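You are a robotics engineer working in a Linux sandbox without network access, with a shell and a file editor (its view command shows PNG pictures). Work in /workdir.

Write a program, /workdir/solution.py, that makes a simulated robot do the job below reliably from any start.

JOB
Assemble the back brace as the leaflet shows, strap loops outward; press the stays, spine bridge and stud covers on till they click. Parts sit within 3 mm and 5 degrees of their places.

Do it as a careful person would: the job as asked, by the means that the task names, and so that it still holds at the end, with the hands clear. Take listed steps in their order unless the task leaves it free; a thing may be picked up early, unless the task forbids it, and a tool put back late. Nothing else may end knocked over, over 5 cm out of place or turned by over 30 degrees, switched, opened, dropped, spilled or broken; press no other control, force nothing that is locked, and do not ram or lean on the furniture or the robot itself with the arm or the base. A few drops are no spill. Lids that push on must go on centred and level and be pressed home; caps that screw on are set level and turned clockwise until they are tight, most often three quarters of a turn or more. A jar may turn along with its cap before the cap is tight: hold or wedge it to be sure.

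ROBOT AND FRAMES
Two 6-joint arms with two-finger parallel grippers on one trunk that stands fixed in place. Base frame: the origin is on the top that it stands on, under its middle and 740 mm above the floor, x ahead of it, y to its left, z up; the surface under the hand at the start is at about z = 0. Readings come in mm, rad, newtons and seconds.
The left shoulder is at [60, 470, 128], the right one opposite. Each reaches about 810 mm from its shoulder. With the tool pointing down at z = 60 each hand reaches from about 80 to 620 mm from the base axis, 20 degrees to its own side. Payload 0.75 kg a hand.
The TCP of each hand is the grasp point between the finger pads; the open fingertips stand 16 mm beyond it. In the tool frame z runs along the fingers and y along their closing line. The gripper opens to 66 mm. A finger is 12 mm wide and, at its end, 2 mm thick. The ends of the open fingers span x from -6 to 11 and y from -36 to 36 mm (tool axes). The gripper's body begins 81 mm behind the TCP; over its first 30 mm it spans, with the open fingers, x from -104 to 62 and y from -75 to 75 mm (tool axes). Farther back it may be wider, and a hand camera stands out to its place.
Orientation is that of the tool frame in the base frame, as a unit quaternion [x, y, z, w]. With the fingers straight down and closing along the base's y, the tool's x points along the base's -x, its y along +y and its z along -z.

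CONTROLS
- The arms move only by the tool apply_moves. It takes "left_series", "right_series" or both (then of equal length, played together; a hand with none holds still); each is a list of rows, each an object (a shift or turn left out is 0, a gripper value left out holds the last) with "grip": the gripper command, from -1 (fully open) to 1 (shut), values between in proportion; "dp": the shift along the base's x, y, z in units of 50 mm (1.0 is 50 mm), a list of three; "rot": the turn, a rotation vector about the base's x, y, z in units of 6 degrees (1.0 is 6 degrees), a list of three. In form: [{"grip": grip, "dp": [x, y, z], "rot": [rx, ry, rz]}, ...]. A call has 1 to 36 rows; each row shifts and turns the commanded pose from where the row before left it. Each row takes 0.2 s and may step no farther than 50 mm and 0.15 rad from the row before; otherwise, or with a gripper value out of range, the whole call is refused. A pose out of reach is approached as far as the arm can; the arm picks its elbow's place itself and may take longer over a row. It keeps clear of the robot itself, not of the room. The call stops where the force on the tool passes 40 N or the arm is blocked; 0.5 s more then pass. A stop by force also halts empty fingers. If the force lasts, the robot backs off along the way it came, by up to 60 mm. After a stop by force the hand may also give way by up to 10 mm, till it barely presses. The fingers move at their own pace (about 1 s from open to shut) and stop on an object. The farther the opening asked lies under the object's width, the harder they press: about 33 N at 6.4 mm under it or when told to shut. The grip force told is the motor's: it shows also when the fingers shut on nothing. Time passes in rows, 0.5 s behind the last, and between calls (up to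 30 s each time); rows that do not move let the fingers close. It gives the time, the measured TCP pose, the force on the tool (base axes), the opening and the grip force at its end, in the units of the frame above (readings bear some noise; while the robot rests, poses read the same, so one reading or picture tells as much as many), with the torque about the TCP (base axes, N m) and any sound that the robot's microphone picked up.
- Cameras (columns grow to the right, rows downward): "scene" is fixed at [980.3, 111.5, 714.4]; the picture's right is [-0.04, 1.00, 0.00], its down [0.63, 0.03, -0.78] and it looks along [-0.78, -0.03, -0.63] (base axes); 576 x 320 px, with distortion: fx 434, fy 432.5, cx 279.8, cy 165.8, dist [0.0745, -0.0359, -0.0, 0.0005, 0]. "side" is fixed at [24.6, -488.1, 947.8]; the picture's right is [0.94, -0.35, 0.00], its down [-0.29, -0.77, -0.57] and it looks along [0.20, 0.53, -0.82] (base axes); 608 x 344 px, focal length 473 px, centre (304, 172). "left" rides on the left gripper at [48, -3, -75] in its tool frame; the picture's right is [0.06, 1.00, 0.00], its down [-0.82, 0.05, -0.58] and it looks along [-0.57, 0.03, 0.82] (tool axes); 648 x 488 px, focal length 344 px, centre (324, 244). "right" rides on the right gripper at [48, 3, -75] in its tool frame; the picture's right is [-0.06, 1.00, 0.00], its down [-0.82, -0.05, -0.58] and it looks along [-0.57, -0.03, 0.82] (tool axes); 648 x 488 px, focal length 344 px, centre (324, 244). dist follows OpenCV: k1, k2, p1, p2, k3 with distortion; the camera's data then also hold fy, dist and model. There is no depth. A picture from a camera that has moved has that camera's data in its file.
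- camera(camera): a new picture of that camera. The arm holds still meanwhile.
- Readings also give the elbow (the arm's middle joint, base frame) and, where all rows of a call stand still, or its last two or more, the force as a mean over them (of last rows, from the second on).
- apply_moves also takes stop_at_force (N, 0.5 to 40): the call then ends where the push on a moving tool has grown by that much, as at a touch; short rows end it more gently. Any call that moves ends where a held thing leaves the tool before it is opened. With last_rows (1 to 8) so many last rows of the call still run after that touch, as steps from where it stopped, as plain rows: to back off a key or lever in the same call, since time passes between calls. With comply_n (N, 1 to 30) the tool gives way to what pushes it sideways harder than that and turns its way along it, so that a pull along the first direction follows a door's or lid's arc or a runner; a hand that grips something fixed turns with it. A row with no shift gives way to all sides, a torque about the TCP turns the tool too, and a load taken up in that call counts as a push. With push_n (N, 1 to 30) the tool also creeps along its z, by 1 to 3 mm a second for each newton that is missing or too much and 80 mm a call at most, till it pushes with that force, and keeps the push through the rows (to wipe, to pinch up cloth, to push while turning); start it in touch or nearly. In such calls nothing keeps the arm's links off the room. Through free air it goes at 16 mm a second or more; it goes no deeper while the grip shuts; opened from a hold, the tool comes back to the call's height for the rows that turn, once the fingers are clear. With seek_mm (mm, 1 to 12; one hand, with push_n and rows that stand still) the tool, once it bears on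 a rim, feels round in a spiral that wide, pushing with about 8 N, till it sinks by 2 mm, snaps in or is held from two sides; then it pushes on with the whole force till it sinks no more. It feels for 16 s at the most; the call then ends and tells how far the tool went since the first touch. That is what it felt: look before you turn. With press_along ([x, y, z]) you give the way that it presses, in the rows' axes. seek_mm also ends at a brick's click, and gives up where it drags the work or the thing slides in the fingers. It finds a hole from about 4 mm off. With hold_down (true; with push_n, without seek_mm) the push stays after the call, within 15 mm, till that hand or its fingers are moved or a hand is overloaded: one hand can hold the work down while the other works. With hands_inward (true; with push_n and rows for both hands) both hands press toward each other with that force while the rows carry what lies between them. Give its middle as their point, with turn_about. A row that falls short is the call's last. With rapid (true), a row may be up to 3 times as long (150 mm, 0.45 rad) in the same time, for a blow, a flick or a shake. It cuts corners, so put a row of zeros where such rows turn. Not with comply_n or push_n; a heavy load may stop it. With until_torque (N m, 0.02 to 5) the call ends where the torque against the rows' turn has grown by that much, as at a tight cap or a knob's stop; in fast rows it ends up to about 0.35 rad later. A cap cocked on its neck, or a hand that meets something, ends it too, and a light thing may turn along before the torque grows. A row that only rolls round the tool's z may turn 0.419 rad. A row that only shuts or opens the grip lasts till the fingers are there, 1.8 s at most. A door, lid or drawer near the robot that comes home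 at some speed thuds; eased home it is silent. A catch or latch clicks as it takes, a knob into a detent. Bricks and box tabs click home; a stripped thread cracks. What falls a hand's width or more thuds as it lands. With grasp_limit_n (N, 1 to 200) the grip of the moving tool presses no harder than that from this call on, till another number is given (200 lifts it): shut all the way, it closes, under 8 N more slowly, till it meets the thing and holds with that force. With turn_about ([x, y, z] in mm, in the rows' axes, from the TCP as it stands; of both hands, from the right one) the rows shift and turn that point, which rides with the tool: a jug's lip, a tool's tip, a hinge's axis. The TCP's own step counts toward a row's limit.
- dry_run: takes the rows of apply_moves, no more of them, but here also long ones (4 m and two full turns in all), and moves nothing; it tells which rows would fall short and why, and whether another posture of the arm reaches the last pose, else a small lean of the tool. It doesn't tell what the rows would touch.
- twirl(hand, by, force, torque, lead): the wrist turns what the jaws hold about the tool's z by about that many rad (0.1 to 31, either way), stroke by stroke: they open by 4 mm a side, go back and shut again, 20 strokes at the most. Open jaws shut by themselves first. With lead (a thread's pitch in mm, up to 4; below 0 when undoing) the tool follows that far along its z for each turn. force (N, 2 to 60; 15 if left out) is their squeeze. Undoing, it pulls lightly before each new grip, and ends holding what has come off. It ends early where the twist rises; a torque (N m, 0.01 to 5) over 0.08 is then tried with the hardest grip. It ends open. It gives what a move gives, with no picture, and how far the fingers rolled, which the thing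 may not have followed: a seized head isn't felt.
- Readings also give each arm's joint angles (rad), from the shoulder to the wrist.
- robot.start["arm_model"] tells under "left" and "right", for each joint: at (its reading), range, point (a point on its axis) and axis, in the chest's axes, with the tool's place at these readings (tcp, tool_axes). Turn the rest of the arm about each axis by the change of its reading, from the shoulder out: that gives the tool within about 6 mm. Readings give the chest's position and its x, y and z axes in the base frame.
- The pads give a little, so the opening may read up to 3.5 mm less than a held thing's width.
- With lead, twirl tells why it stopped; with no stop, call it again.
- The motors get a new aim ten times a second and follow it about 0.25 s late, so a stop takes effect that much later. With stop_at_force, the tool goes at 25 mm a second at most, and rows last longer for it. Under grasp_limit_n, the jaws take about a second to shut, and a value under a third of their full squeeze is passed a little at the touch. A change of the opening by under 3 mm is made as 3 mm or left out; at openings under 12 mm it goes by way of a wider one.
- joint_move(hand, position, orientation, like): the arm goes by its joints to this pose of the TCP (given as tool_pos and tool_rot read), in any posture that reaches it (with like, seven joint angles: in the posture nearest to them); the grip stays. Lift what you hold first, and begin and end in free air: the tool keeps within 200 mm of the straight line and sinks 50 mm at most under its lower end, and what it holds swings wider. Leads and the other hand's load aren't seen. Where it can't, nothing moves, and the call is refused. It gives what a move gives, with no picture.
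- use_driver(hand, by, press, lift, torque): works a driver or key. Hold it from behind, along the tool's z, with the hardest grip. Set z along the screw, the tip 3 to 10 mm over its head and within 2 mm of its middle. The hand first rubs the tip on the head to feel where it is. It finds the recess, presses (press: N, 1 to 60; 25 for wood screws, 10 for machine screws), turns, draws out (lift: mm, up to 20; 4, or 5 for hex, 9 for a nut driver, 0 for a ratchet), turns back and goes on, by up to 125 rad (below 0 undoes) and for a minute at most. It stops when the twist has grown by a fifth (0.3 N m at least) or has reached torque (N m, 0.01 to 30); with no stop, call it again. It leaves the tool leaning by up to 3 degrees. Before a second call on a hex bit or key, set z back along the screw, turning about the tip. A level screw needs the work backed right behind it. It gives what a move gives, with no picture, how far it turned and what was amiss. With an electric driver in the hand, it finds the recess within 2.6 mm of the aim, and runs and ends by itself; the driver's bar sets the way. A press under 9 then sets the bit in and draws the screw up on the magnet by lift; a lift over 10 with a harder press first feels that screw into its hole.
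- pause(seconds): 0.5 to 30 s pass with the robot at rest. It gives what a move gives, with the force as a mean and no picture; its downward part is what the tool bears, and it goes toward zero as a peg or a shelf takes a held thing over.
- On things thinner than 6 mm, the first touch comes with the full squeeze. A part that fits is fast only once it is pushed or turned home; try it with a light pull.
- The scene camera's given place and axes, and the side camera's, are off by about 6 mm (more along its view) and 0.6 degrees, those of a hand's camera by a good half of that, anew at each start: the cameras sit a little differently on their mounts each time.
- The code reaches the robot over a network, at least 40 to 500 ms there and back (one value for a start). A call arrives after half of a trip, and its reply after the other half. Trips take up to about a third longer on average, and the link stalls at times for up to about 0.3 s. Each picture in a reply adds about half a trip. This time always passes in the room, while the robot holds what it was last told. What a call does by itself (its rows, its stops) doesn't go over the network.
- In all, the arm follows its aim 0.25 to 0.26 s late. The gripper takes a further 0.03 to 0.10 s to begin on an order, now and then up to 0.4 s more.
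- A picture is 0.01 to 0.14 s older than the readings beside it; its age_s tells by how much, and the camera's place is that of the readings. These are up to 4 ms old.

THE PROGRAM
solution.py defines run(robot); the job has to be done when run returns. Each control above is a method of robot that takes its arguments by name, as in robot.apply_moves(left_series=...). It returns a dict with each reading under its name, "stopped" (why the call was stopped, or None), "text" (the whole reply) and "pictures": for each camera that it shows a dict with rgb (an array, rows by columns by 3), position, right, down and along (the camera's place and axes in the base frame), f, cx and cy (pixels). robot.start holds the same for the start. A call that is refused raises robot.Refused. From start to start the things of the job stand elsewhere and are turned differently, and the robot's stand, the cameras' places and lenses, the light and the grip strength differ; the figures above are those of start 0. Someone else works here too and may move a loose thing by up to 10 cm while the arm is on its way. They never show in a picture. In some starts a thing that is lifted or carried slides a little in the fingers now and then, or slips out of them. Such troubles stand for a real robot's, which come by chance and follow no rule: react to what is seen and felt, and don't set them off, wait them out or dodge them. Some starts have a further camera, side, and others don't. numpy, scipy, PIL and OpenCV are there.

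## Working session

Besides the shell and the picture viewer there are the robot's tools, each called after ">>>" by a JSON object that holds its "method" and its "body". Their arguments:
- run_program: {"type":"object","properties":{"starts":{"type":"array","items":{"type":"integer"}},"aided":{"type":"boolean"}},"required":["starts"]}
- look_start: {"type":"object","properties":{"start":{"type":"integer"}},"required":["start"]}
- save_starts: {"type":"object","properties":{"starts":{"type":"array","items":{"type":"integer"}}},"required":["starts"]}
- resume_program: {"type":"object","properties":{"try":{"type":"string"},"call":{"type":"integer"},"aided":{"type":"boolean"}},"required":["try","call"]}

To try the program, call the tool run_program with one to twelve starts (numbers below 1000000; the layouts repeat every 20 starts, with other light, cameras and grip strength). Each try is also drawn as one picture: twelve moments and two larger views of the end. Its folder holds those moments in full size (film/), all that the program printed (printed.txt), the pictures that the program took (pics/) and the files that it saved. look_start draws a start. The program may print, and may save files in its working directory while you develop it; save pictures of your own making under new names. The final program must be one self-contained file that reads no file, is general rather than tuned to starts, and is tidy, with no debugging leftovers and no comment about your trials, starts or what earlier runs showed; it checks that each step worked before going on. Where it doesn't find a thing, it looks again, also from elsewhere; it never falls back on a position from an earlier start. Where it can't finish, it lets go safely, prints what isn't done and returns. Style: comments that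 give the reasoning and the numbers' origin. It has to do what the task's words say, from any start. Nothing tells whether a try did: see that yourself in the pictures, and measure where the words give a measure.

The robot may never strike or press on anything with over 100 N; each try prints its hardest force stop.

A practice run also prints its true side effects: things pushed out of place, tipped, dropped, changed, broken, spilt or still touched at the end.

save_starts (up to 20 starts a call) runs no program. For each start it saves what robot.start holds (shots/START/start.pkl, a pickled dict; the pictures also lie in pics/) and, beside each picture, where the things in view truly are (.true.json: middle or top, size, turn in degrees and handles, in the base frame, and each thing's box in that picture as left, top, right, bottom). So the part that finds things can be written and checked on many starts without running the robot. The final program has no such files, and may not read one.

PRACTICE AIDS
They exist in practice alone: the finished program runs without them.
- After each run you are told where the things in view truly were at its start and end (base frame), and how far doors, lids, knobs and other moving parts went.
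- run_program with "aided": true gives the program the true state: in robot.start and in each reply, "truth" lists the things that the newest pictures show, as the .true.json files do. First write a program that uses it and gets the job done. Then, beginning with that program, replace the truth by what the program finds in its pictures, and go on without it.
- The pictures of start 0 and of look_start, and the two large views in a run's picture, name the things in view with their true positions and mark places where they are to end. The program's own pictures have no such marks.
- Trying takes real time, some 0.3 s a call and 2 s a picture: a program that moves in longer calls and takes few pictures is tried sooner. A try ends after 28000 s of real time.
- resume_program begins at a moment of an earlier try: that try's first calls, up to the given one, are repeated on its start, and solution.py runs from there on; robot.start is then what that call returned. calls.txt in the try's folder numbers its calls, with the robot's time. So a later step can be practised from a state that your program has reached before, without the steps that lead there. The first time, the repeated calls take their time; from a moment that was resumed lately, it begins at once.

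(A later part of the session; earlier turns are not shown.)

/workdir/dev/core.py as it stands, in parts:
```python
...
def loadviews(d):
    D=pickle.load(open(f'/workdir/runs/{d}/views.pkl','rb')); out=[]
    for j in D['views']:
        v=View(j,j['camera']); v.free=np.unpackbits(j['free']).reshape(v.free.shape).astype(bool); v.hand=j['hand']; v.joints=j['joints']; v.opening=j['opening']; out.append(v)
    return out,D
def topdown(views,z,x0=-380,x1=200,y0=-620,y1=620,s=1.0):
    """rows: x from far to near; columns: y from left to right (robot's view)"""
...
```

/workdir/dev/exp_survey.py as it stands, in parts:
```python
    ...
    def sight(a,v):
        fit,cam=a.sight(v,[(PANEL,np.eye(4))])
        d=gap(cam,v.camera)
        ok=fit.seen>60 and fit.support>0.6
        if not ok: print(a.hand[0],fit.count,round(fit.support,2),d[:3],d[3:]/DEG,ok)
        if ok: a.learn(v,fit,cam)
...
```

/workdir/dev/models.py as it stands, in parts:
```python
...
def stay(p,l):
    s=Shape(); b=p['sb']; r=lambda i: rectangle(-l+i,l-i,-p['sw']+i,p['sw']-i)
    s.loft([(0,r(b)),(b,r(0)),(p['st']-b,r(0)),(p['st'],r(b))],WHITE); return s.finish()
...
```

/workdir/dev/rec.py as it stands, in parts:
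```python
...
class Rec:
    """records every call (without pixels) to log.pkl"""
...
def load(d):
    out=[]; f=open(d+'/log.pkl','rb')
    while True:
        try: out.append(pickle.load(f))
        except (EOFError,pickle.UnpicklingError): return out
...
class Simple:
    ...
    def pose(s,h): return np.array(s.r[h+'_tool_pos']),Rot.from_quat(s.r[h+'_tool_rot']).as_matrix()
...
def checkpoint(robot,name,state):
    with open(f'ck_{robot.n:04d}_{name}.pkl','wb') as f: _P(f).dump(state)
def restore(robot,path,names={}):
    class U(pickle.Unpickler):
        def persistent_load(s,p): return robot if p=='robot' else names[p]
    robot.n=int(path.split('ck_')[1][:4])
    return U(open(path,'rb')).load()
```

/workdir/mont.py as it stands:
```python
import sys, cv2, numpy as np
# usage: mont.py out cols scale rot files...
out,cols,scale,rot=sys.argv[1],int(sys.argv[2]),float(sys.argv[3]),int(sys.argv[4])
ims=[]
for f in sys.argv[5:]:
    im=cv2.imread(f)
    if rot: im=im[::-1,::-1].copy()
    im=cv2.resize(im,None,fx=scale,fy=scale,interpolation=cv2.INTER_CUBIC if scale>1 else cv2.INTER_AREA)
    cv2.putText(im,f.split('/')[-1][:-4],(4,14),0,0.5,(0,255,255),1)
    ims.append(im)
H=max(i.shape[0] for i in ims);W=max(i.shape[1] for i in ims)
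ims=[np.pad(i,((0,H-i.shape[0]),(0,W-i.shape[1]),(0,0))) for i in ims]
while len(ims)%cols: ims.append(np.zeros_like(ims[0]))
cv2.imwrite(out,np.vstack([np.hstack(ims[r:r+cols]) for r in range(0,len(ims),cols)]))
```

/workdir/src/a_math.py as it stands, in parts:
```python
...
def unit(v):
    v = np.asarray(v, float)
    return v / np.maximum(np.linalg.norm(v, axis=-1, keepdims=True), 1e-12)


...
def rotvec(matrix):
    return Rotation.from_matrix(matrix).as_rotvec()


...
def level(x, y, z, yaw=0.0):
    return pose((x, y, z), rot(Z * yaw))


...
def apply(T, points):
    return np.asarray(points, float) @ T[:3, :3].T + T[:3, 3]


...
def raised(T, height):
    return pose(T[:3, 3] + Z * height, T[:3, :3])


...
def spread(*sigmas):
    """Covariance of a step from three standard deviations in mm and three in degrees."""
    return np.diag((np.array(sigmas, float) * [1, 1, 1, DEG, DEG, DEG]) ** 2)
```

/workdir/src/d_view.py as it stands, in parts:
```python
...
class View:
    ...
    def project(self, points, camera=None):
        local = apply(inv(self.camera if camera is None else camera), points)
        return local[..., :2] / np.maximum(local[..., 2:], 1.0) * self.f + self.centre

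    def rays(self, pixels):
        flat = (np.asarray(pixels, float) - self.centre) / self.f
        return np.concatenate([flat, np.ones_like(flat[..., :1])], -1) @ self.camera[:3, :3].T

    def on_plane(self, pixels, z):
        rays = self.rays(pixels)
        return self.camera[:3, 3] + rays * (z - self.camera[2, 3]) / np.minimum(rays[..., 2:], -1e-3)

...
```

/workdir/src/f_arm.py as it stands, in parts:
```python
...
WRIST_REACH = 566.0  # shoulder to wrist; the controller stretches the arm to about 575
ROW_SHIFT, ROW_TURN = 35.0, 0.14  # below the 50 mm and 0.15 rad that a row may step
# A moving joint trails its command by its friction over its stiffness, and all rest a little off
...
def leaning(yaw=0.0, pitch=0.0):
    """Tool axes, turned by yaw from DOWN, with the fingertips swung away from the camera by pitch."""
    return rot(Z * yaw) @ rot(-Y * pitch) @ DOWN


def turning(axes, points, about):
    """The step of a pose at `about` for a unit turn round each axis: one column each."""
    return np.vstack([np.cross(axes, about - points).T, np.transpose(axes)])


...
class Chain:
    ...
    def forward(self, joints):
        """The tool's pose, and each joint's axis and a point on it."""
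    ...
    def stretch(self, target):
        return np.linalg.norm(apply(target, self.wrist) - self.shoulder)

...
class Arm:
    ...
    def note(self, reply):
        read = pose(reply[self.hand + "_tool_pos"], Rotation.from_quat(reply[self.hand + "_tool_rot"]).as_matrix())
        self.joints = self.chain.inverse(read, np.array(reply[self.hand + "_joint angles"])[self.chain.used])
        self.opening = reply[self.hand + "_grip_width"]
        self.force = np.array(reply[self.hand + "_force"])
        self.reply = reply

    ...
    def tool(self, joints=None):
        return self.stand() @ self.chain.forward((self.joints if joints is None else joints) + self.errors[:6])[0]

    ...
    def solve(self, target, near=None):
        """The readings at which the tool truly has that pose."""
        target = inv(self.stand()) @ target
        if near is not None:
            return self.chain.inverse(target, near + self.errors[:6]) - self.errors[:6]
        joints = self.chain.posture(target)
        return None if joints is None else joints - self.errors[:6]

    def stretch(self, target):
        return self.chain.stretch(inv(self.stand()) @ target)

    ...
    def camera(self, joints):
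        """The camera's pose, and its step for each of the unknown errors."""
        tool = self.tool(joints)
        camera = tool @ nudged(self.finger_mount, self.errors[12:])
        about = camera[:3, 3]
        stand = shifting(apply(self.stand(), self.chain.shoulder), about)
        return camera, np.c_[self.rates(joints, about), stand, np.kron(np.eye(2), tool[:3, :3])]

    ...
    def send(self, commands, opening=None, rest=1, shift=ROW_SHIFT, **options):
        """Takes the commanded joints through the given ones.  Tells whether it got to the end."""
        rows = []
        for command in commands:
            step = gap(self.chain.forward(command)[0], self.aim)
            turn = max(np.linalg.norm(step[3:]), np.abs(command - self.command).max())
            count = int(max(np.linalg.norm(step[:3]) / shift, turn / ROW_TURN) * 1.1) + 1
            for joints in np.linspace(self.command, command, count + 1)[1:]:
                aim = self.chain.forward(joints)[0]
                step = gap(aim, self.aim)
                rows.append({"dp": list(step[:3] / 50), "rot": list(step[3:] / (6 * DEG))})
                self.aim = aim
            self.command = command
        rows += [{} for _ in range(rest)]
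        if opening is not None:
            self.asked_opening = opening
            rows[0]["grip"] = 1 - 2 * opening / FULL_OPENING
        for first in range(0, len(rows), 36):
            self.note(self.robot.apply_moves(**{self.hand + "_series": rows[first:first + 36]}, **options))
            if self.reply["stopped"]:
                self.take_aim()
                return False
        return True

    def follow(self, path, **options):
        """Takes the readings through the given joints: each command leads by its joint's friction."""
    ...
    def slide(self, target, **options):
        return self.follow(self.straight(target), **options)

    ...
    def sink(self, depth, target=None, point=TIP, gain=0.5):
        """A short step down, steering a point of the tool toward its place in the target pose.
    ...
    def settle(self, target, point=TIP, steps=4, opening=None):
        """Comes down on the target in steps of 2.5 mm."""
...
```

>>> {"method": "run_program", "body": {"starts": [0,6,12,13], "aided": true}}

```text
start 0: the program ran to its end; ended at 135 s after 56 calls; force stops 0; side effects: none; picture: runs/015_start0/film.png
truly, at the start (base frame, mm): pulley carrier middle [405.0, -128.0, 24.0], turned -90.0 degrees; lace pulley middle [171.0, 56.0, 4.0], turned 90.0 degrees; lace pulley middle [262.0, -242.0, 13.0], turned -96.0 degrees; lace pulley middle [116.0, -140.0, 4.0], turned -172.0 degrees; pulley cover middle [405.0, -215.0, 24.0], turned -90.0 degrees; pulley carrier middle [405.0, 222.0, 24.0], turned -90.0 degrees; lace pulley middle [190.0, -180.0, 13.0], turned 22.0 degrees; lace pulley middle [207.0, -47.0, 13.0], turned 158.0 degrees; lace pulley middle [123.0, -76.0, 4.0], turned -83.0 degrees;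 pulley cover middle [287.0, -298.0, 20.0], turned -103.0 degrees; short stay middle [405.0, 376.0, 21.0], turned -90.0 degrees; long stay middle [405.0, 420.0, 21.0], turned -90.0 degrees; long stay middle [405.0, 332.0, 21.0], turned -90.0 degrees; short stay middle [405.0, 288.0, 21.0], turned -90.0 degrees; stud cover middle [153.0, 215.0, 6.0], turned 79.0 degrees; stud cover middle [291.0, 339.0, 15.0], turned -84.0 degrees
truly, at the end (base frame, mm): pulley carrier middle [405.0, -128.0, 24.0], turned -90.0 degrees; lace pulley middle [171.0, 56.0, 4.0], turned 90.0 degrees; lace pulley middle [262.0, -242.0, 13.0], turned -96.0 degrees; lace pulley middle [116.0, -140.0, 4.0], turned -172.0 degrees; pulley cover middle [405.0, -215.0, 24.0], turned -90.0 degrees; pulley carrier middle [405.0, 222.0, 24.0], turned -90.0 degrees; lace pulley middle [190.0, -180.0, 13.0], turned 22.0 degrees; lace pulley middle [207.0, -47.0, 13.0], turned 158.0 degrees; lace pulley middle [123.0, -76.0, 4.0], turned -83.0 degrees; pulley cover middle [287.0, -298.0, 20.0], turned -103.0 degrees; short stay middle [405.0, 376.0, 21.0], turned -90.0 degrees; long stay middle [405.0, 420.0, 21.0], turned -90.0 degrees; long stay middle [405.0, 332.0, 21.0], turned -90.0 degrees; short stay middle [405.0, 288.0, 21.0], turned -90.0 degrees; stud cover middle [153.0, 215.0, 6.0], turned 79.0 degrees; stud cover middle [291.0, 339.0, 15.0], turned -84.0 degrees
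[ 0.    0.14 -0.1   4.04  0.65  0.55] [0.1  0.09 0.07 0.03 0.05 0.19]
[-0.   -0.17 -0.17  5.31 -1.15 -0.4 ] [0.1  0.14 0.11 0.03 0.05 0.19]

start 6: the program ran to its end; ended at 108 s after 56 calls; force stops 0; side effects: none; picture: runs/015_start6/film.png
truly, at the start (base frame, mm): pulley carrier middle [405.0, -228.0, 24.0], turned -90.0 degrees; lace pulley middle [160.0, -108.0, 4.0], turned -154.0 degrees; lace pulley middle [189.0, -320.0, 13.0], turned 143.0 degrees; lace pulley middle [223.0, -250.0, 13.0], turned -169.0 degrees; pulley cover middle [405.0, -315.0, 24.0], turned -90.0 degrees; pulley carrier middle [405.0, 122.0, 24.0], turned -90.0 degrees; lace pulley middle [282.0, -202.0, 13.0], turned -166.0 degrees; lace pulley middle [148.0, -258.0, 4.0], turned 145.0 degrees; lace pulley middle [148.0, -176.0, 4.0], turned 85.0 degrees; pulley cover middle [405.0, -390.0, 24.0], turned -90.0 degrees; short stay middle [405.0, 276.0, 21.0], turned -90.0 degrees; long stay middle [405.0, 320.0, 21.0], turned -90.0 degrees; long stay middle [405.0, 232.0, 21.0], turned -90.0 degrees; short stay middle [405.0, 188.0, 21.0], turned -90.0 degrees; stud cover middle [279.0, 232.0, 15.0], turned 73.0 degrees; stud cover middle [233.0, 91.0, 15.0], turned 133.0 degrees
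truly, at the end (base frame, mm): pulley carrier middle [405.0, -228.0, 24.0], turned -90.0 degrees; lace pulley middle [160.0, -108.0, 4.0], turned -154.0 degrees; lace pulley middle [189.0, -320.0, 13.0], turned 143.0 degrees; lace pulley middle [223.0, -250.0, 13.0], turned -169.0 degrees; pulley cover middle [405.0, -315.0, 24.0], turned -90.0 degrees; pulley carrier middle [405.0, 122.0, 24.0], turned -90.0 degrees; lace pulley middle [282.0, -202.0, 13.0], turned -166.0 degrees; lace pulley middle [148.0, -258.0, 4.0], turned 145.0 degrees; lace pulley middle [148.0, -176.0, 4.0], turned 85.0 degrees; pulley cover middle [405.0, -390.0, 24.0], turned -90.0 degrees; short stay middle [405.0, 276.0, 21.0], turned -90.0 degrees; long stay middle [405.0, 320.0, 21.0], turned -90.0 degrees; long stay middle [405.0, 232.0, 21.0], turned -90.0 degrees; short stay middle [405.0, 188.0, 21.0], turned -90.0 degrees; stud cover middle [279.0, 232.0, 15.0], turned 73.0 degrees; stud cover middle [233.0, 91.0, 15.0], turned 133.0 degrees
[-0.    0.29  0.04 -0.27  0.2  -1.81] [0.1  0.09 0.08 0.03 0.06 0.19]
[-0.   -0.37  0.44  0.4  -0.75 -3.84] [0.1  0.1  0.07 0.03 0.05 0.19]

start 12: the program ran to its end; ended at 127 s after 56 calls; force stops 0; side effects: none; picture: runs/015_start12/film.png
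truly, at the start (base frame, mm): pulley carrier middle [405.0, -128.0, 24.0], turned -90.0 degrees; lace pulley middle [112.0, 67.0, 4.0], turned 101.0 degrees; lace pulley middle [149.0, -3.0, 4.0], turned 164.0 degrees; lace pulley middle [104.0, -94.0, 4.0], turned 97.0 degrees; pulley cover middle [426.0, -230.0, 16.0], turned 87.0 degrees; pulley carrier middle [405.0, 222.0, 24.0], turned -90.0 degrees; lace pulley middle [145.0, -185.0, 4.0], turned -57.0 degrees; lace pulley middle [234.0, -185.0, 13.0], turned 93.0 degrees; lace pulley middle [201.0, -239.0, 13.0], turned -30.0 degrees; pulley cover middle [405.0, -290.0, 24.0], turned -90.0 degrees; short stay middle [405.0, 376.0, 21.0], turned -90.0 degrees; long stay middle [405.0, 420.0, 21.0], turned -90.0 degrees; long stay middle [405.0, 332.0, 21.0], turned -90.0 degrees; short stay middle [405.0, 288.0, 21.0], turned -90.0 degrees; stud cover middle [289.0, 417.0, 15.0], turned -112.0 degrees; stud cover middle [150.0, 268.0, 6.0], turned 149.0 degrees
truly, at the end (base frame, mm): pulley carrier middle [405.0, -128.0, 24.0], turned -90.0 degrees; lace pulley middle [112.0, 67.0, 4.0], turned 101.0 degrees; lace pulley middle [149.0, -3.0, 4.0], turned 164.0 degrees; lace pulley middle [104.0, -94.0, 4.0], turned 97.0 degrees; pulley cover middle [426.0, -230.0, 16.0], turned 87.0 degrees; pulley carrier middle [405.0, 222.0, 24.0], turned -90.0 degrees; lace pulley middle [145.0, -185.0, 4.0], turned -57.0 degrees; lace pulley middle [234.0, -185.0, 13.0], turned 93.0 degrees; lace pulley middle [201.0, -239.0, 13.0], turned -30.0 degrees; pulley cover middle [405.0, -290.0, 24.0], turned -90.0 degrees; short stay middle [405.0, 376.0, 21.0], turned -90.0 degrees; long stay middle [405.0, 420.0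, 21.0], turned -90.0 degrees; long stay middle [405.0, 332.0, 21.0], turned -90.0 degrees; short stay middle [405.0, 288.0, 21.0], turned -90.0 degrees; stud cover middle [289.0, 417.0, 15.0], turned -112.0 degrees; stud cover middle [150.0, 268.0, 6.0], turned 149.0 degrees
[ 0.    0.56 -0.66  0.   -3.31  2.52] [0.1  0.09 0.06 0.03 0.05 0.19]
[-0.    0.04  0.1  -4.78  1.06 -1.02] [0.1  0.11 0.1  0.03 0.05 0.19]

start 13: the program ran to its end; ended at 143 s after 56 calls; force stops 0; side effects: none; picture: runs/015_start13/film.png
truly, at the start (base frame, mm): pulley carrier middle [385.0, -141.0, 21.0], turned 82.0 degrees; lace pulley middle [189.0, -204.0, 13.0], turned -45.0 degrees; lace pulley middle [168.0, 101.0, 4.0], turned 163.0 degrees; lace pulley middle [144.0, -241.0, 4.0], turned 125.0 degrees; pulley cover middle [405.0, -215.0, 24.0], turned -90.0 degrees; pulley carrier middle [405.0, 222.0, 24.0], turned -90.0 degrees; lace pulley middle [171.0, -108.0, 4.0], turned -150.0 degrees; lace pulley middle [231.0, -122.0, 13.0], turned -5.0 degrees; lace pulley middle [133.0, -60.0, 4.0], turned 41.0 degrees; pulley cover middle [323.0, -302.0, 16.0], turned -102.0 degrees; short stay middle [405.0, 376.0, 21.0], turned -90.0 degrees; long stay middle [405.0, 420.0, 21.0], turned -90.0 degrees; long stay middle [405.0, 332.0, 21.0], turned -90.0 degrees; short stay middle [405.0, 288.0, 21.0], turned -90.0 degrees; stud cover middle [213.0, 327.0, 15.0], turned -19.0 degrees; stud cover middle [145.0, 209.0, 6.0], turned -40.0 degrees
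truly, at the end (base frame, mm): pulley carrier middle [385.0, -141.0, 21.0], turned 82.0 degrees; lace pulley middle [189.0, -204.0, 13.0], turned -45.0 degrees; lace pulley middle [168.0, 101.0, 4.0], turned 163.0 degrees; lace pulley middle [144.0, -241.0, 4.0], turned 125.0 degrees; pulley cover middle [405.0, -215.0, 24.0], turned -90.0 degrees; pulley carrier middle [405.0, 222.0, 24.0], turned -90.0 degrees; lace pulley middle [171.0, -108.0, 4.0], turned -150.0 degrees; lace pulley middle [231.0, -122.0, 13.0], turned -5.0 degrees; lace pulley middle [133.0, -60.0, 4.0], turned 41.0 degrees; pulley cover middle [323.0, -302.0, 16.0], turned -102.0 degrees; short stay middle [405.0, 376.0, 21.0], turned -90.0 degrees; long stay middle [405.0, 420.0, 21.0], turned -90.0 degrees; long stay middle [405.0, 332.0, 21.0], turned -90.0 degrees; short stay middle [405.0, 288.0, 21.0], turned -90.0 degrees; stud cover middle [213.0, 327.0, 15.0], turned -19.0 degrees; stud cover middle [145.0, 209.0, 6.0], turned -40.0 degrees
[ 0.   -0.31  0.04  5.45 -0.27  4.33] [0.1  0.1  0.08 0.03 0.05 0.19]
[-0.   -0.18 -0.26  1.38  2.82 -1.44] [0.1  0.12 0.09 0.03 0.05 0.19]
```

```bash
cd /workdir && python - <<'E'
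import sys; sys.path.insert(0,'/workdir/dev')
from core import *
ims=[]
for d in('015_start6','015_start12','015_start13'):
    vs,D=loadviews(d); print(len(vs))
    ims.append(topdown(vs[8:12]+vs[20:24],9,x1=250,s=1.25))
cv2.imwrite('/tmp/m.png',np.vstack(ims))
E
python mont.py /tmp/m2.png 2 1.0 0 runs/014_start0/pics/0{10,13,16,18}_left.png
```

```text
24
24
24
```

View /tmp/m.png

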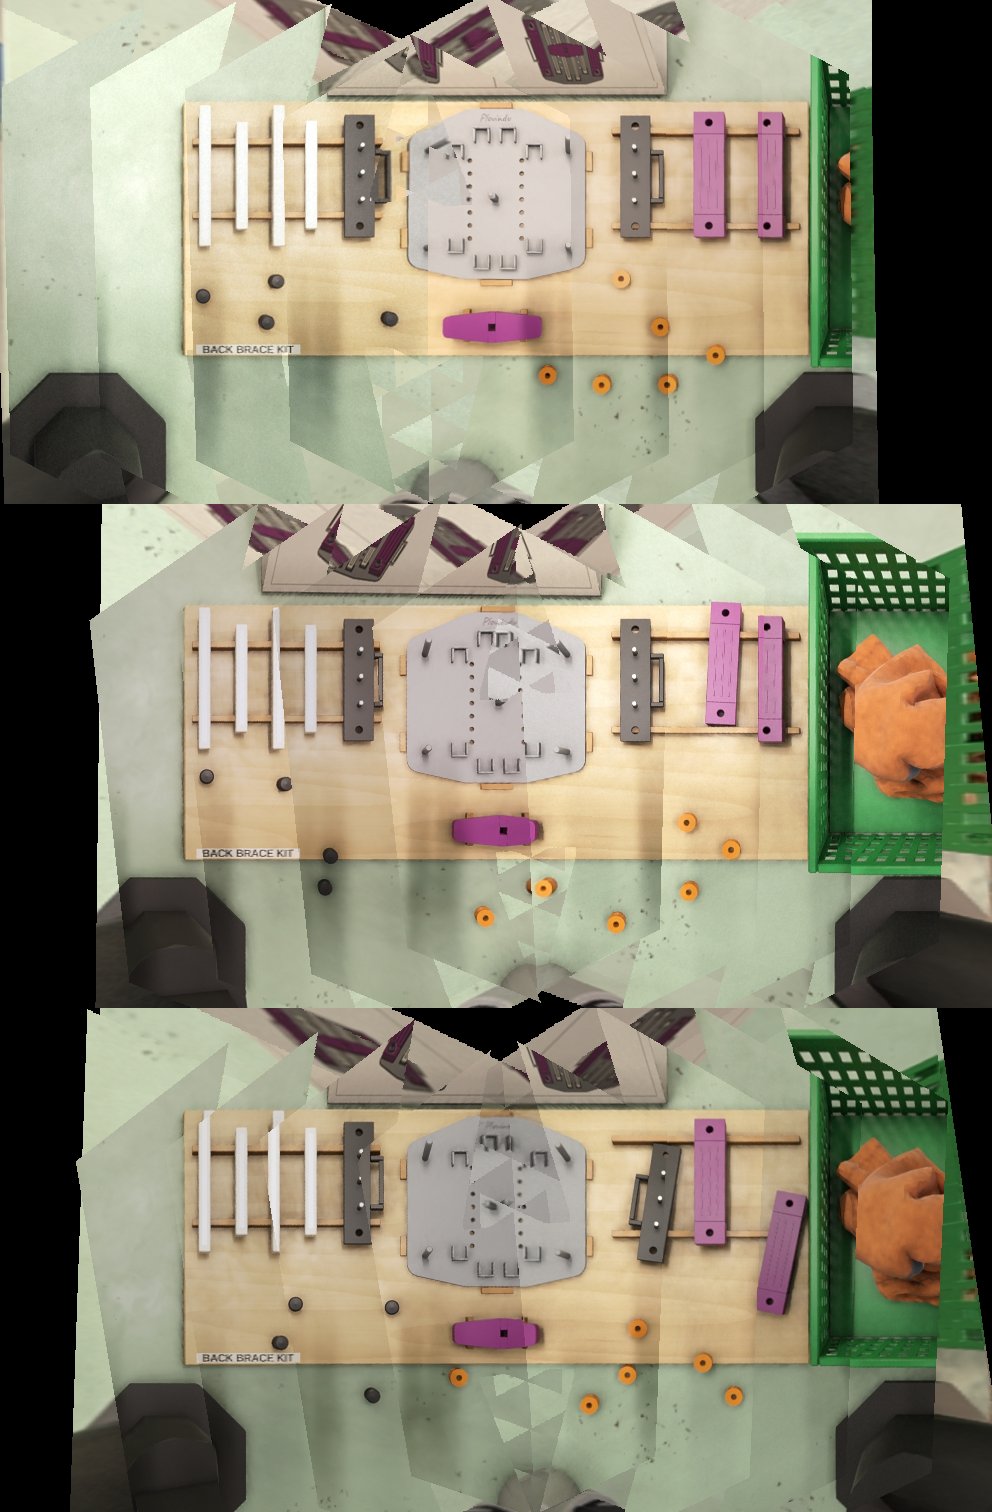

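View /tmp/m2.png

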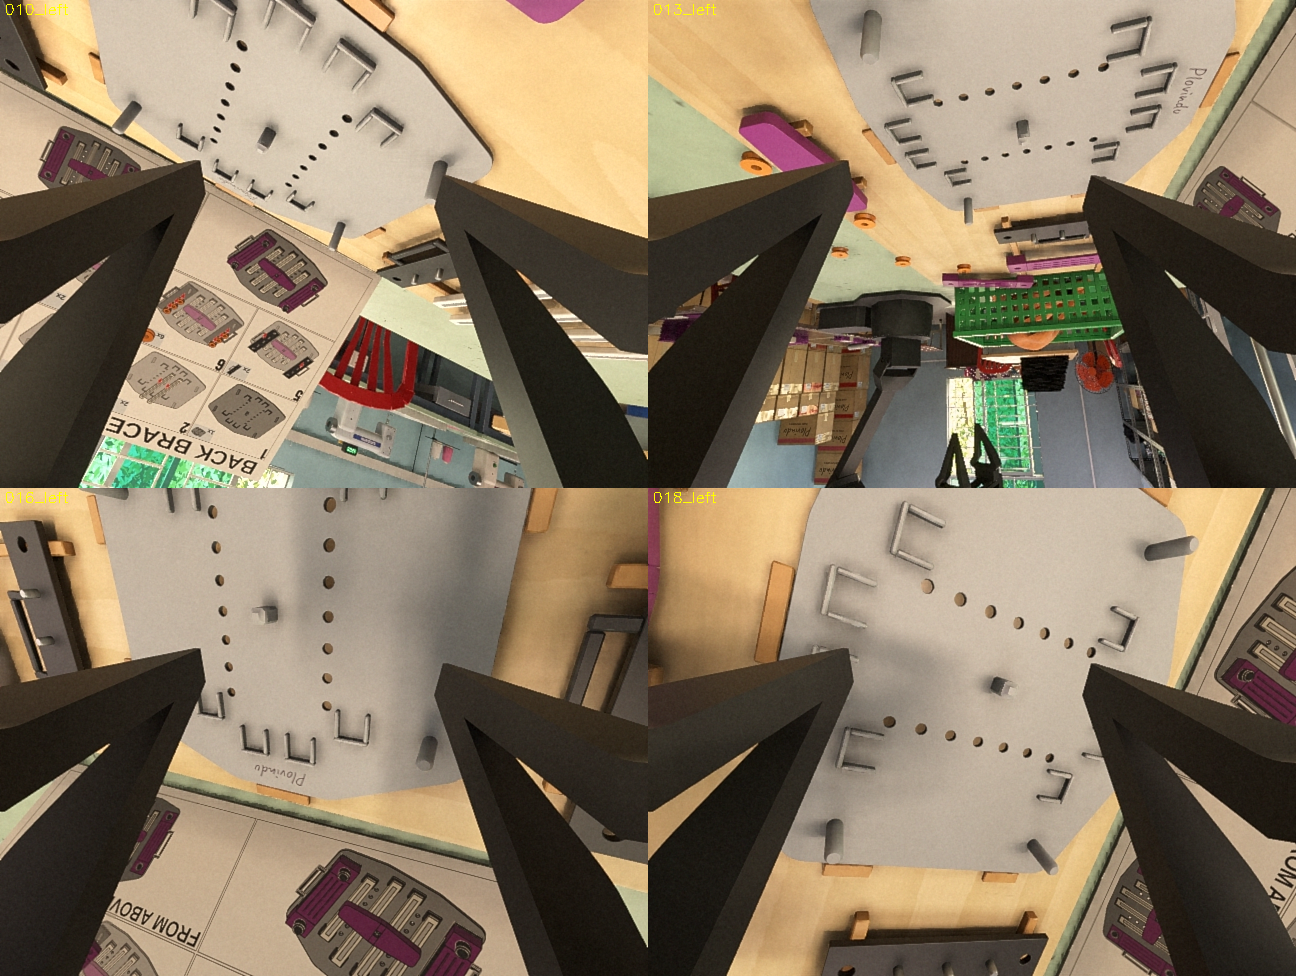

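```bash
cd /workdir && cat > dev/cloud.py <<'E'
import sys; sys.path.insert(0,'/workdir/dev')
from core import *
np.set_printoptions(precision=1,suppress=True,linewidth=200)
def tri(vs,pxs):
    A=np.zeros((3,3)); b=np.zeros(3)
    for v,p in zip(vs,pxs):
        d=unit(v.rays(p)); M=np.eye(3)-np.outer(d,d); A+=M; b+=M@v.camera[:3,3]
    P=np.linalg.solve(A,b); return P,max(np.linalg.norm(v.project(P)-p) for v,p in zip(vs,pxs))
def cloud(vs):
    s=cv2.SIFT_create(); F=[s.detectAndCompute(cv2.cvtColor(v.rgb,cv2.COLOR_RGB2GRAY),v.free.astype(np.uint8)) for v in vs]
    bf=cv2.BFMatcher(); out=[]
    for i,j in itertools.combinations(range(len(vs)),2):
        if np.linalg.norm(vs[i].camera[:3,3]-vs[j].camera[:3,3])<60: continue
        for m,n in bf.knnMatch(F[i][1],F[j][1],2):
            if m.distance<0.7*n.distance:
                P,e=tri((vs[i],vs[j]),(np.array(F[i][0][m.queryIdx].pt),np.array(F[j][0][m.trainIdx].pt)))
                if e<0.7: out.append(P)
    return np.array(out)
if __name__=='__main__':
  for d in sys.argv[1:]:
    vs,D=loadviews(d); P=cloud(vs)
    L=P[(P[:,0]>120)&(P[:,0]<400)&(np.abs(P[:,1])<300)&(P[:,2]>15)&(P[:,2]<400)]
    k=np.ones(len(L),bool)
    for t in(30,10,5,3):
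        c=np.linalg.lstsq(np.c_[np.ones(k.sum()),L[k,1],L[k,2]],L[k,0],rcond=None)[0]; k=np.abs(c[0]+c[1]*L[:,1]+c[2]*L[:,2]-L[:,0])<t
    print(d,'leaflet x=',c.round(3).tolist(),k.sum(),len(L),'z',L[k,2].max().round(),'y',L[k,1].min().round(),L[k,1].max().round())
    B=P[(P[:,1]<-385)&(P[:,1]>-700)&(P[:,0]>-200)&(P[:,0]<250)&(P[:,2]>0)&(P[:,2]<300)]
    print(B[np.argsort(-B[:,2])[:6]])
E
python dev/cloud.py 015_start0 015_start6 015_start12 015_start13; python - <<'E'
import sys; sys.path.insert(0,'/workdir/dev')
from core import *
vs,D=loadviews('015_start12')
cv2.imwrite('/tmp/m.png',np.hstack([v.rgb[:,:,::-1] for v in vs[22:24]]))
print([v.camera[:3,3].round() for v in vs[22:24]])
E
```

```text
015_start0 leaflet x= [137.26, -0.023, 0.583] 1138 1400 z 262.0 y -213.0 180.0
[[ -36.7 -430.7   47.7]
 [ -90.1 -456.7   44.8]
 [  27.3 -408.1   41.8]
 [-151.7 -405.1   40. ]
 [ -56.5 -411.1   40. ]
 [-133.5 -406.4   39.8]]
015_start6 leaflet x= [131.952, -0.003, 0.585] 845 990 z 241.0 y -191.0 189.0
[[ 115.2 -417.    57.6]
 [  82.  -403.6   26.3]
 [  81.9 -403.3   26. ]
 [  55.  -397.9   23.5]
 [-123.4 -411.2   18.6]
 [-151.7 -408.9   18.6]]
015_start12 leaflet x= [137.843, 0.01, 0.581] 681 772 z 259.0 y -117.0 286.0
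[[ 122.3 -406.3   60.7]
 [  52.  -400.9   50. ]
 [  27.5 -409.7   40.4]
 [  36.5 -408.8   39.8]
 [  36.5 -408.8   39.8]
 [  71.5 -402.5   39.8]]
015_start13 leaflet x= [131.769, 0.003, 0.579] 667 749 z 259.0 y -191.0 170.0
[[ -76.  -409.7   60.1]
 [ 119.7 -417.6   56.1]
 [  20.9 -427.    55.5]
 [  -0.9 -418.2   53.4]
 [  57.3 -409.1   37.9]
 [  97.  -416.    37. ]]
[array([ -76., -448.,  306.]), array([ -72., -559.,  306.])]
```

View /tmp/m.png

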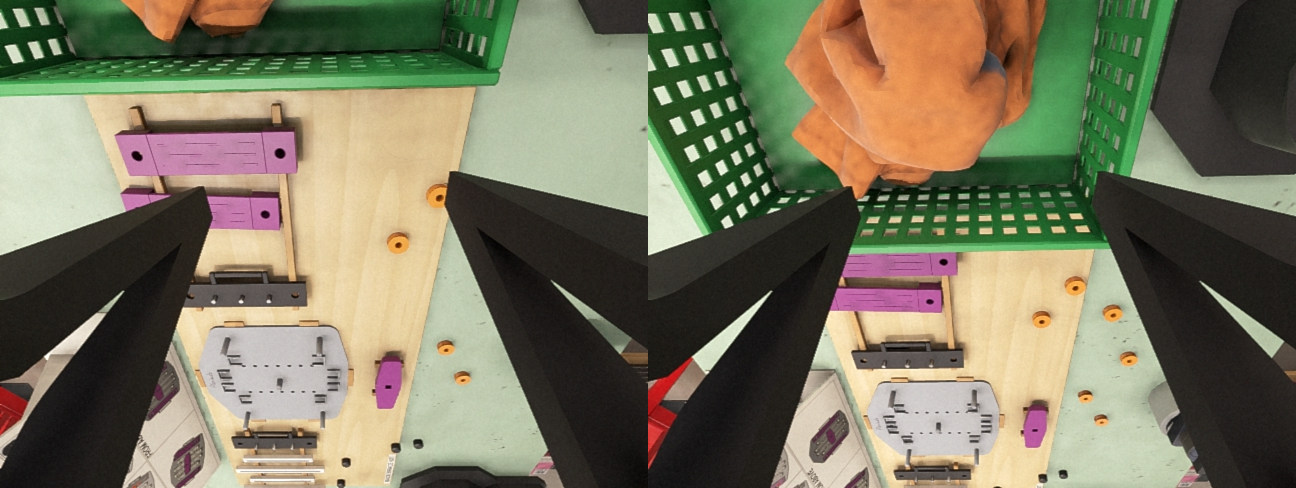

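```bash
cd /workdir && python - <<'E'
import sys; sys.path.insert(0,'/workdir/dev')
from cloud import *
vs,D=loadviews('015_start12')
print(tri(vs[22:24],[np.array([499,72.]),np.array([459,241.])]))
for z in(90,100,110,120): print(z,vs[22].on_plane([[499,72],[300,76],[10,84],[10,94]],z)[:,:2].ravel(),vs[23].on_plane([[459,241],[300,244],[300,251]],z)[:,:2].ravel())
E
python - <<'E'
import json,glob
import numpy as np
# how close do right-hand parts come to the basket side (world y) ?
for n in range(20):
    T={}
    for f in glob.glob(f'/workdir/shots/{n}/pics/*.true.json'):
        j=json.load(open(f)); j=j if isinstance(j,list) else j.get('things',j)
        for t in j: T[(t['name'],tuple(t['middle']))]=t
    py=[k[1][1] for k in T if k[0]=='long stay']; py=min(py)-285 if len(py)==2 else None
    print(n,py,[(k[0][7:10],int(k[1][0]-380),int(k[1][1]-py),int(k[1][2]),int(T[k].get('turn_deg',T[k].get('turn',0)))) for k in T if k[0] in('pulley cover','pulley carrier') and k[1][1]<py and not (k[1][0]==405 and k[1][2]==24)])
E
```

```text
(array([-167.4, -414.2,   99. ]), np.float64(3.5908963039181816))
90 [-173.4 -412.6  -60.4 -413.   109.1 -412.5  112.1 -407.1] [-169.5 -408.5  -48.3 -408.7  -47.9 -402.1]
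100 [-168.9 -414.3  -61.1 -414.6  100.5 -414.1  103.4 -409. ] [-165.  -415.4  -49.4 -415.7  -49.  -409.4]
110 [-164.4 -415.9  -61.9 -416.3   91.9 -415.8   94.7 -410.9] [-160.4 -422.4  -50.5 -422.7  -50.1 -416.6]
120 [-159.9 -417.6  -62.6 -417.9   83.3 -417.4   85.9 -412.8] [-155.9 -429.3  -51.5 -429.6  -51.2 -423.9]Traceback (most recent call last):
  File "<stdin>", line 8, in <module>
KeyError: 'middle'
```

```bash
cd /workdir && head -c 500 shots/0/pics/000_scene.true.json; echo; python - <<'E'
import json,glob
import numpy as np
for n in range(20):
    T={}
    for f in glob.glob(f'/workdir/shots/{n}/pics/*.true.json'):
        j=json.load(open(f)); j=j if isinstance(j,list) else j.get('things',j)
        for t in j:
            m=[v for k,v in t.items() if k.startswith('middle') or k.startswith('cent')][0]
            T[(t['name'],tuple(m))]=t
    py=[k[1][1] for k in T if k[0]=='long stay']; py=min(py)-285
    tn=[k for k in t if 'turn' in k][0]
    print(n,py,[(k[0][7:10],int(k[1][0]-380),int(k[1][1]-py),int(k[1][2]),int(T[k][tn])) for k in T if k[0] in('pulley cover','pulley carrier') and k[1][1]<py and not (k[1][0]==405 and k[1][2]==24)])
E
```

```text
{"time_s": 0.0, "things": [{"name": "pulley carrier", "centre": [405.0, -128.0, 24.0], "size": [52.0, 146.0, 14.0], "yaw": -90.0, "tilt": 0, "foot_top_z": [17.0, 31.0], "box": [153, 227, 191, 287]}, {"name": "lace pulley", "centre": [171.0, 56.0, 4.0], "size": [20.0, 20.0, 8.0], "yaw": 90.0, "tilt": 0, "foot_top_z": [0.0, 8.0], "box": [265, 183, 274, 190]}, {"name": "lace pulley", "centre": [262.0, -242.0, 13.0], "size": [20.0, 20.0, 8.0], "yaw": -96.0, "tilt": 0, "foot_top_z": [9.0, 17.0], "boxTraceback (most recent call last):
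  File "<stdin>", line 11, in <module>
IndexError: list index out of range
```

```bash
cd /workdir && cat > dev/truth.py <<'E'
import json,glob
import numpy as np
def truth(n):
    T={}
    for f in glob.glob(f'/workdir/shots/{n%20}/pics/*.true.json'):
        for t in json.load(open(f))['things']: T[(t['name'],tuple(t['centre']))]=t
    py=max(k[1][1] for k in T if k[0]=='pulley carrier')-175
    for t in T.values(): t['w']=np.array(t['centre'])-[380,py,0]
    return py,list(T.values())
if __name__=='__main__':
  for n in range(20):
    py,T=truth(n)
    print(n,py,[(t['name'][-5:],*t['w'].astype(int).tolist(),int(t['yaw']),t['tilt']) for t in T if t['tilt'] or t['name'] in('pulley cover','pulley carrier') and t['w'][1]<0 and not (t['w'][0]==25 and t['w'][2]==24)])
E
python dev/truth.py | tr -d "' "
```

```text
047.0[(cover,-93,-345,20,-103,3)]
1-53.0[(cover,56,-346,16,103,0)]
247.0[]
397.0[(rrier,-60,-149,22,-90,5),(ulley,-202,-230,9,104,34),(cover,77,-282,16,88,0),(cover,-15,-365,16,90,0)]
4-53.0[(cover,45,-243,20,96,3),(cover,126,-318,17,98,8)]
597.0[(rrier,-54,-168,23,-97,5),(cover,69,-241,16,-88,0),(cover,-27,-317,16,79,0)]
6-53.0[]
7-3.0[(rrier,11,-181,24,-100,0),(cover,102,-330,13,-103,5)]
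847.0[(cover,-22,-259,16,-70,0),(cover,101,-296,21,11,4)]
9-53.0[(rrier,-13,-166,23,84,5),(cover,-30,-247,16,99,0)]
1047.0[(ulley,-202,-229,9,-1,34),(cover,-6,-257,16,69,0)]
11-3.0[(ulley,-200,-98,10,-48,44),(cover,62,-259,16,-90,0)]
1247.0[(cover,46,-277,16,87,0)]
1347.0[(rrier,5,-188,21,82,4),(cover,-57,-349,16,-102,0)]
1447.0[(cover,-24,-238,16,92,0),(cover,46,-361,16,-93,0)]
15-53.0[(rrier,-30,-176,24,-67,0)]
16-53.0[(rrier,-17,-172,23,-93,5),(ulley,-205,-65,8,12,27),(cover,70,-261,16,-77,0)]
17-53.0[(cover,-25,-339,16,95,0)]
18-3.0[(rrier,-62,-162,22,86,5),(ulley,-199,-135,10,169,44),(ulley,-199,-205,11,147,44)]
1947.0[(cover,-13,-267,16,-86,0)]
```

```bash
cd /workdir && cat > dev/exp.py <<'E'
from core import *
from rec import Rec,checkpoint,restore
import models
np.set_printoptions(precision=2,suppress=True,linewidth=200)
KEPT=[]
def keep(v): return dict(rgb=v.rgb,hand=v.arm.hand,joints=v.joints,opening=v.opening,f=v.f,cx=v.centre[0]+.5,cy=v.centre[1]+.5,camera=v.arm.camera(v.joints)[0],free=np.packbits(v.free),tool=v.arm.tool(v.joints))
def look(a,**extra):
    v=a.look(); KEPT.append(dict(keep(v),**extra)); pickle.dump(dict(views=KEPT),open('views.pkl','wb')); return v
def go(a,T,**k):
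    q=a.solve(T)
    if q is None: print('unreachable',a.hand,T[:3,3],a.stretch(T)); q=a.solve(T,a.joints)
    return a.follow([q],**k)
def park(a): go(a,a.base@pose((230,a.side*400,260),leaning(-a.side*20*DEG)))
def grip_pose(x,height,yaw,pitch):
    R=leaning(yaw,pitch); return pose(np.array([x,0,height+4.9*abs(np.sin(pitch))])-R@TIP,R)
def tip(a): return apply(a.tool(),TIP)
def say(a,t): print(t,tip(a),'F',a.force.round(1),'w',a.opening,a.reply[a.hand+'_grip_force'],a.reply['stopped'] or '',[ (k,v) for k,v in a.reply.items() if 'sound' in k or 'hear' in k])
def jaws(a,w,**k): 
    a.asked_opening=w; a.note(a.robot.apply_moves(**{a.hand+'_series':[{'grip':1-2*w/66}]},**k))
def pose6(T): return np.r_[T[:3,3],rotvec(T[:3,:3])/DEG]
E
cat > solution.py <<'E'
import sys; sys.path.insert(0,'/workdir/dev')
from exp import *
def run(robot):
    robot=Rec(robot); L,R=restore(robot,'/workdir/runs/015_start0/ck_0056_cal.pkl')
    go(L,pose((-150,60,110),leaning(0)),opening=48)
    go(R,pose((-170,-130,150),leaning(80*DEG,45*DEG)),rest=3); look(R,other=L.tool(),w=L.opening)
    go(L,pose((-150,60,110),leaning(-90*DEG)),rest=3); look(R,other=L.tool(),w=L.opening)
    go(L,pose((-150,60,110),leaning(90*DEG)),rest=3); look(R,other=L.tool(),w=L.opening)
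    park(R)
    p=models.P0; S=models.stay(p,84)
    P=level(25,285,17); G=grip_pose(-20,1.5,0,0)
    go(L,raised(P@G,150),opening=26); L.slide(raised(P@G,70),rest=2); v=look(L)
    f=Fit([v],[(S,np.eye(4))],P,spread(3,3,.5,.3,.3,2)); print('stay',f.count,f.support,pose6(f.pose)); P=f.pose
    print(L.settle(P@G)); say(L,'down'); look(L)
    jaws(L,0); say(L,'shut'); H=inv(L.tool())@P; look(L)
    L.slide(raised(L.tool(),70)); say(L,'up')
    D=level(0,16,PANEL_TOP)
    go(L,raised(D@inv(H),45),rest=2); v=look(L)
    f=Fit([v],[(S,np.eye(4))],L.tool()@H,spread(1,1,1,2,2,1)); print('held',f.count,f.support,pose6(inv(L.tool()@H)@f.pose))
    fit,cam=L.sight(v,[(PANEL,np.eye(4))],others=[(S,f.pose)]); print(fit.count,fit.support,gap(cam,v.camera))
    T=D@inv(H); checkpoint(robot,'stay',(L,R,T))
    print(L.settle(raised(T,6))); say(L,'above'); look(L)
    for k in range(8):
        L.sink(1.6,T); say(L,'sink')
    look(L)
    for k in range(8):
        L.sink(3,None); say(L,'sink')
    print(L.reply['text'])
    look(L)
E
```

```text
(no output)
```

>>> {"method": "resume_program", "body": {"try": "015_start0", "call": 56, "aided": true}}

```text
start 0: the program crashed; ended at 138 s after 2 calls; force stops 0; side effects: none; picture: runs/016_start0/film.png
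truly, at the start (base frame, mm): pulley carrier middle [405.0, -128.0, 24.0], turned -90.0 degrees; lace pulley middle [171.0, 56.0, 4.0], turned 90.0 degrees; lace pulley middle [262.0, -242.0, 13.0], turned -96.0 degrees; lace pulley middle [116.0, -140.0, 4.0], turned -172.0 degrees; pulley cover middle [405.0, -215.0, 24.0], turned -90.0 degrees; pulley carrier middle [405.0, 222.0, 24.0], turned -90.0 degrees; lace pulley middle [190.0, -180.0, 13.0], turned 22.0 degrees; lace pulley middle [207.0, -47.0, 13.0], turned 158.0 degrees; lace pulley middle [123.0, -76.0, 4.0], turned -83.0 degrees; pulley cover middle [287.0, -298.0, 20.0], turned -103.0 degrees; short stay middle [405.0, 376.0, 21.0], turned -90.0 degrees; long stay middle [405.0, 420.0, 21.0], turned -90.0 degrees; long stay middle [405.0, 332.0, 21.0], turned -90.0 degrees; short stay middle [405.0, 288.0, 21.0], turned -90.0 degrees; stud cover middle [153.0, 215.0, 6.0], turned 79.0 degrees; stud cover middle [291.0, 339.0, 15.0], turned -84.0 degrees
truly, at the end (base frame, mm): pulley carrier middle [405.0, -128.0, 24.0], turned -90.0 degrees; lace pulley middle [171.0, 56.0, 4.0], turned 90.0 degrees; lace pulley middle [262.0, -242.0, 13.0], turned -96.0 degrees; lace pulley middle [116.0, -140.0, 4.0], turned -172.0 degrees; pulley cover middle [405.0, -215.0, 24.0], turned -90.0 degrees; pulley carrier middle [405.0, 222.0, 24.0], turned -90.0 degrees; lace pulley middle [190.0, -180.0, 13.0], turned 22.0 degrees; lace pulley middle [207.0, -47.0, 13.0], turned 158.0 degrees; lace pulley middle [123.0, -76.0, 4.0], turned -83.0 degrees; pulley cover middle [287.0, -298.0, 20.0], turned -103.0 degrees; short stay middle [405.0, 376.0, 21.0], turned -90.0 degrees; long stay middle [405.0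, 420.0, 21.0], turned -90.0 degrees; long stay middle [405.0, 332.0, 21.0], turned -90.0 degrees; short stay middle [405.0, 288.0, 21.0], turned -90.0 degrees; stud cover middle [153.0, 215.0, 6.0], turned 79.0 degrees; stud cover middle [291.0, 339.0, 15.0], turned -84.0 degrees
Traceback (most recent call last):
  File "solution.py", line 6, in run
    go(R,pose((-170,-130,150),leaning(80*DEG,45*DEG)),rest=3); look(R,other=L.tool(),w=L.opening)
    ~~^^^^^^^^^^^^^^^^^^^^^^^^^^^^^^^^^^^^^^^^^^^^^^^^^^^^^^^
  File "/workdir/dev/exp.py", line 12, in go
    return a.follow([q],**k)
           ~~~~~~~~^^^^^^^^^
  File "/workdir/src/f_arm.py", line 247, in follow
    done = self.send(commands, **options)
  File "/workdir/src/f_arm.py", line 235, in send
    self.note(self.robot.apply_moves(**{self.hand + "_series": rows[first:first + 36]}, **options))
              ~~~~~~~~~~~~~~~~~~~~~~^^^^^^^^^^^^^^^^^^^^^^^^^^^^^^^^^^^^^^^^^^^^^^^^^^^^^^^^^^^^^^
  File "/workdir/dev/rec.py", line 15, in call
    r=f(**kw); s._put(name,kw,r); return r
Refused: row 1 steps farther than a row can; nothing moved
```

```bash
cd /workdir && python - <<'E'
s=open('src/f_arm.py').read()
old=s[s.index("            step = gap(self.chain.forward(command)[0], self.aim)\n"):s.index("            for joints in np.linspace(self.command, command, count + 1)[1:]:")]
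new='''            change, pace = command - self.command, 0
            for joints in np.linspace(self.command, command, 5):
                T, axes, points = self.chain.forward(joints)
                step = turning(axes, points, T[:3, 3]) @ change
                pace = max(pace, np.linalg.norm(step[:3]) / shift, np.linalg.norm(step[3:]) / ROW_TURN)
            count = int(max(pace, np.abs(change).max() / ROW_TURN)) + 1
'''
s=s.replace(old,new).replace("ROW_SHIFT, ROW_TURN = 35.0, 0.14","ROW_SHIFT, ROW_TURN = 35.0, 0.135")
open('src/f_arm.py','w').write(s)
E
cat runs/016_start0/printed.txt | head -3;  python - <<'E'
import sys; sys.path.insert(0,'/workdir/dev')
from exp import *
class R0: n=0
L,R=restore(R0,'/workdir/runs/015_start0/ck_0056_cal.pkl')
print(R.joints, R.solve(pose((-170,-130,150),leaning(80*DEG,45*DEG))), R.stretch(pose((-170,-130,150),leaning(80*DEG,45*DEG))))
E
```

```text
Traceback (most recent call last):
[ 0.62 -0.59  1.99 -0.1   1.76  0.27] [ 1.14 -0.1   2.17  0.47  0.39 -0.73] 334.70641143334404
```

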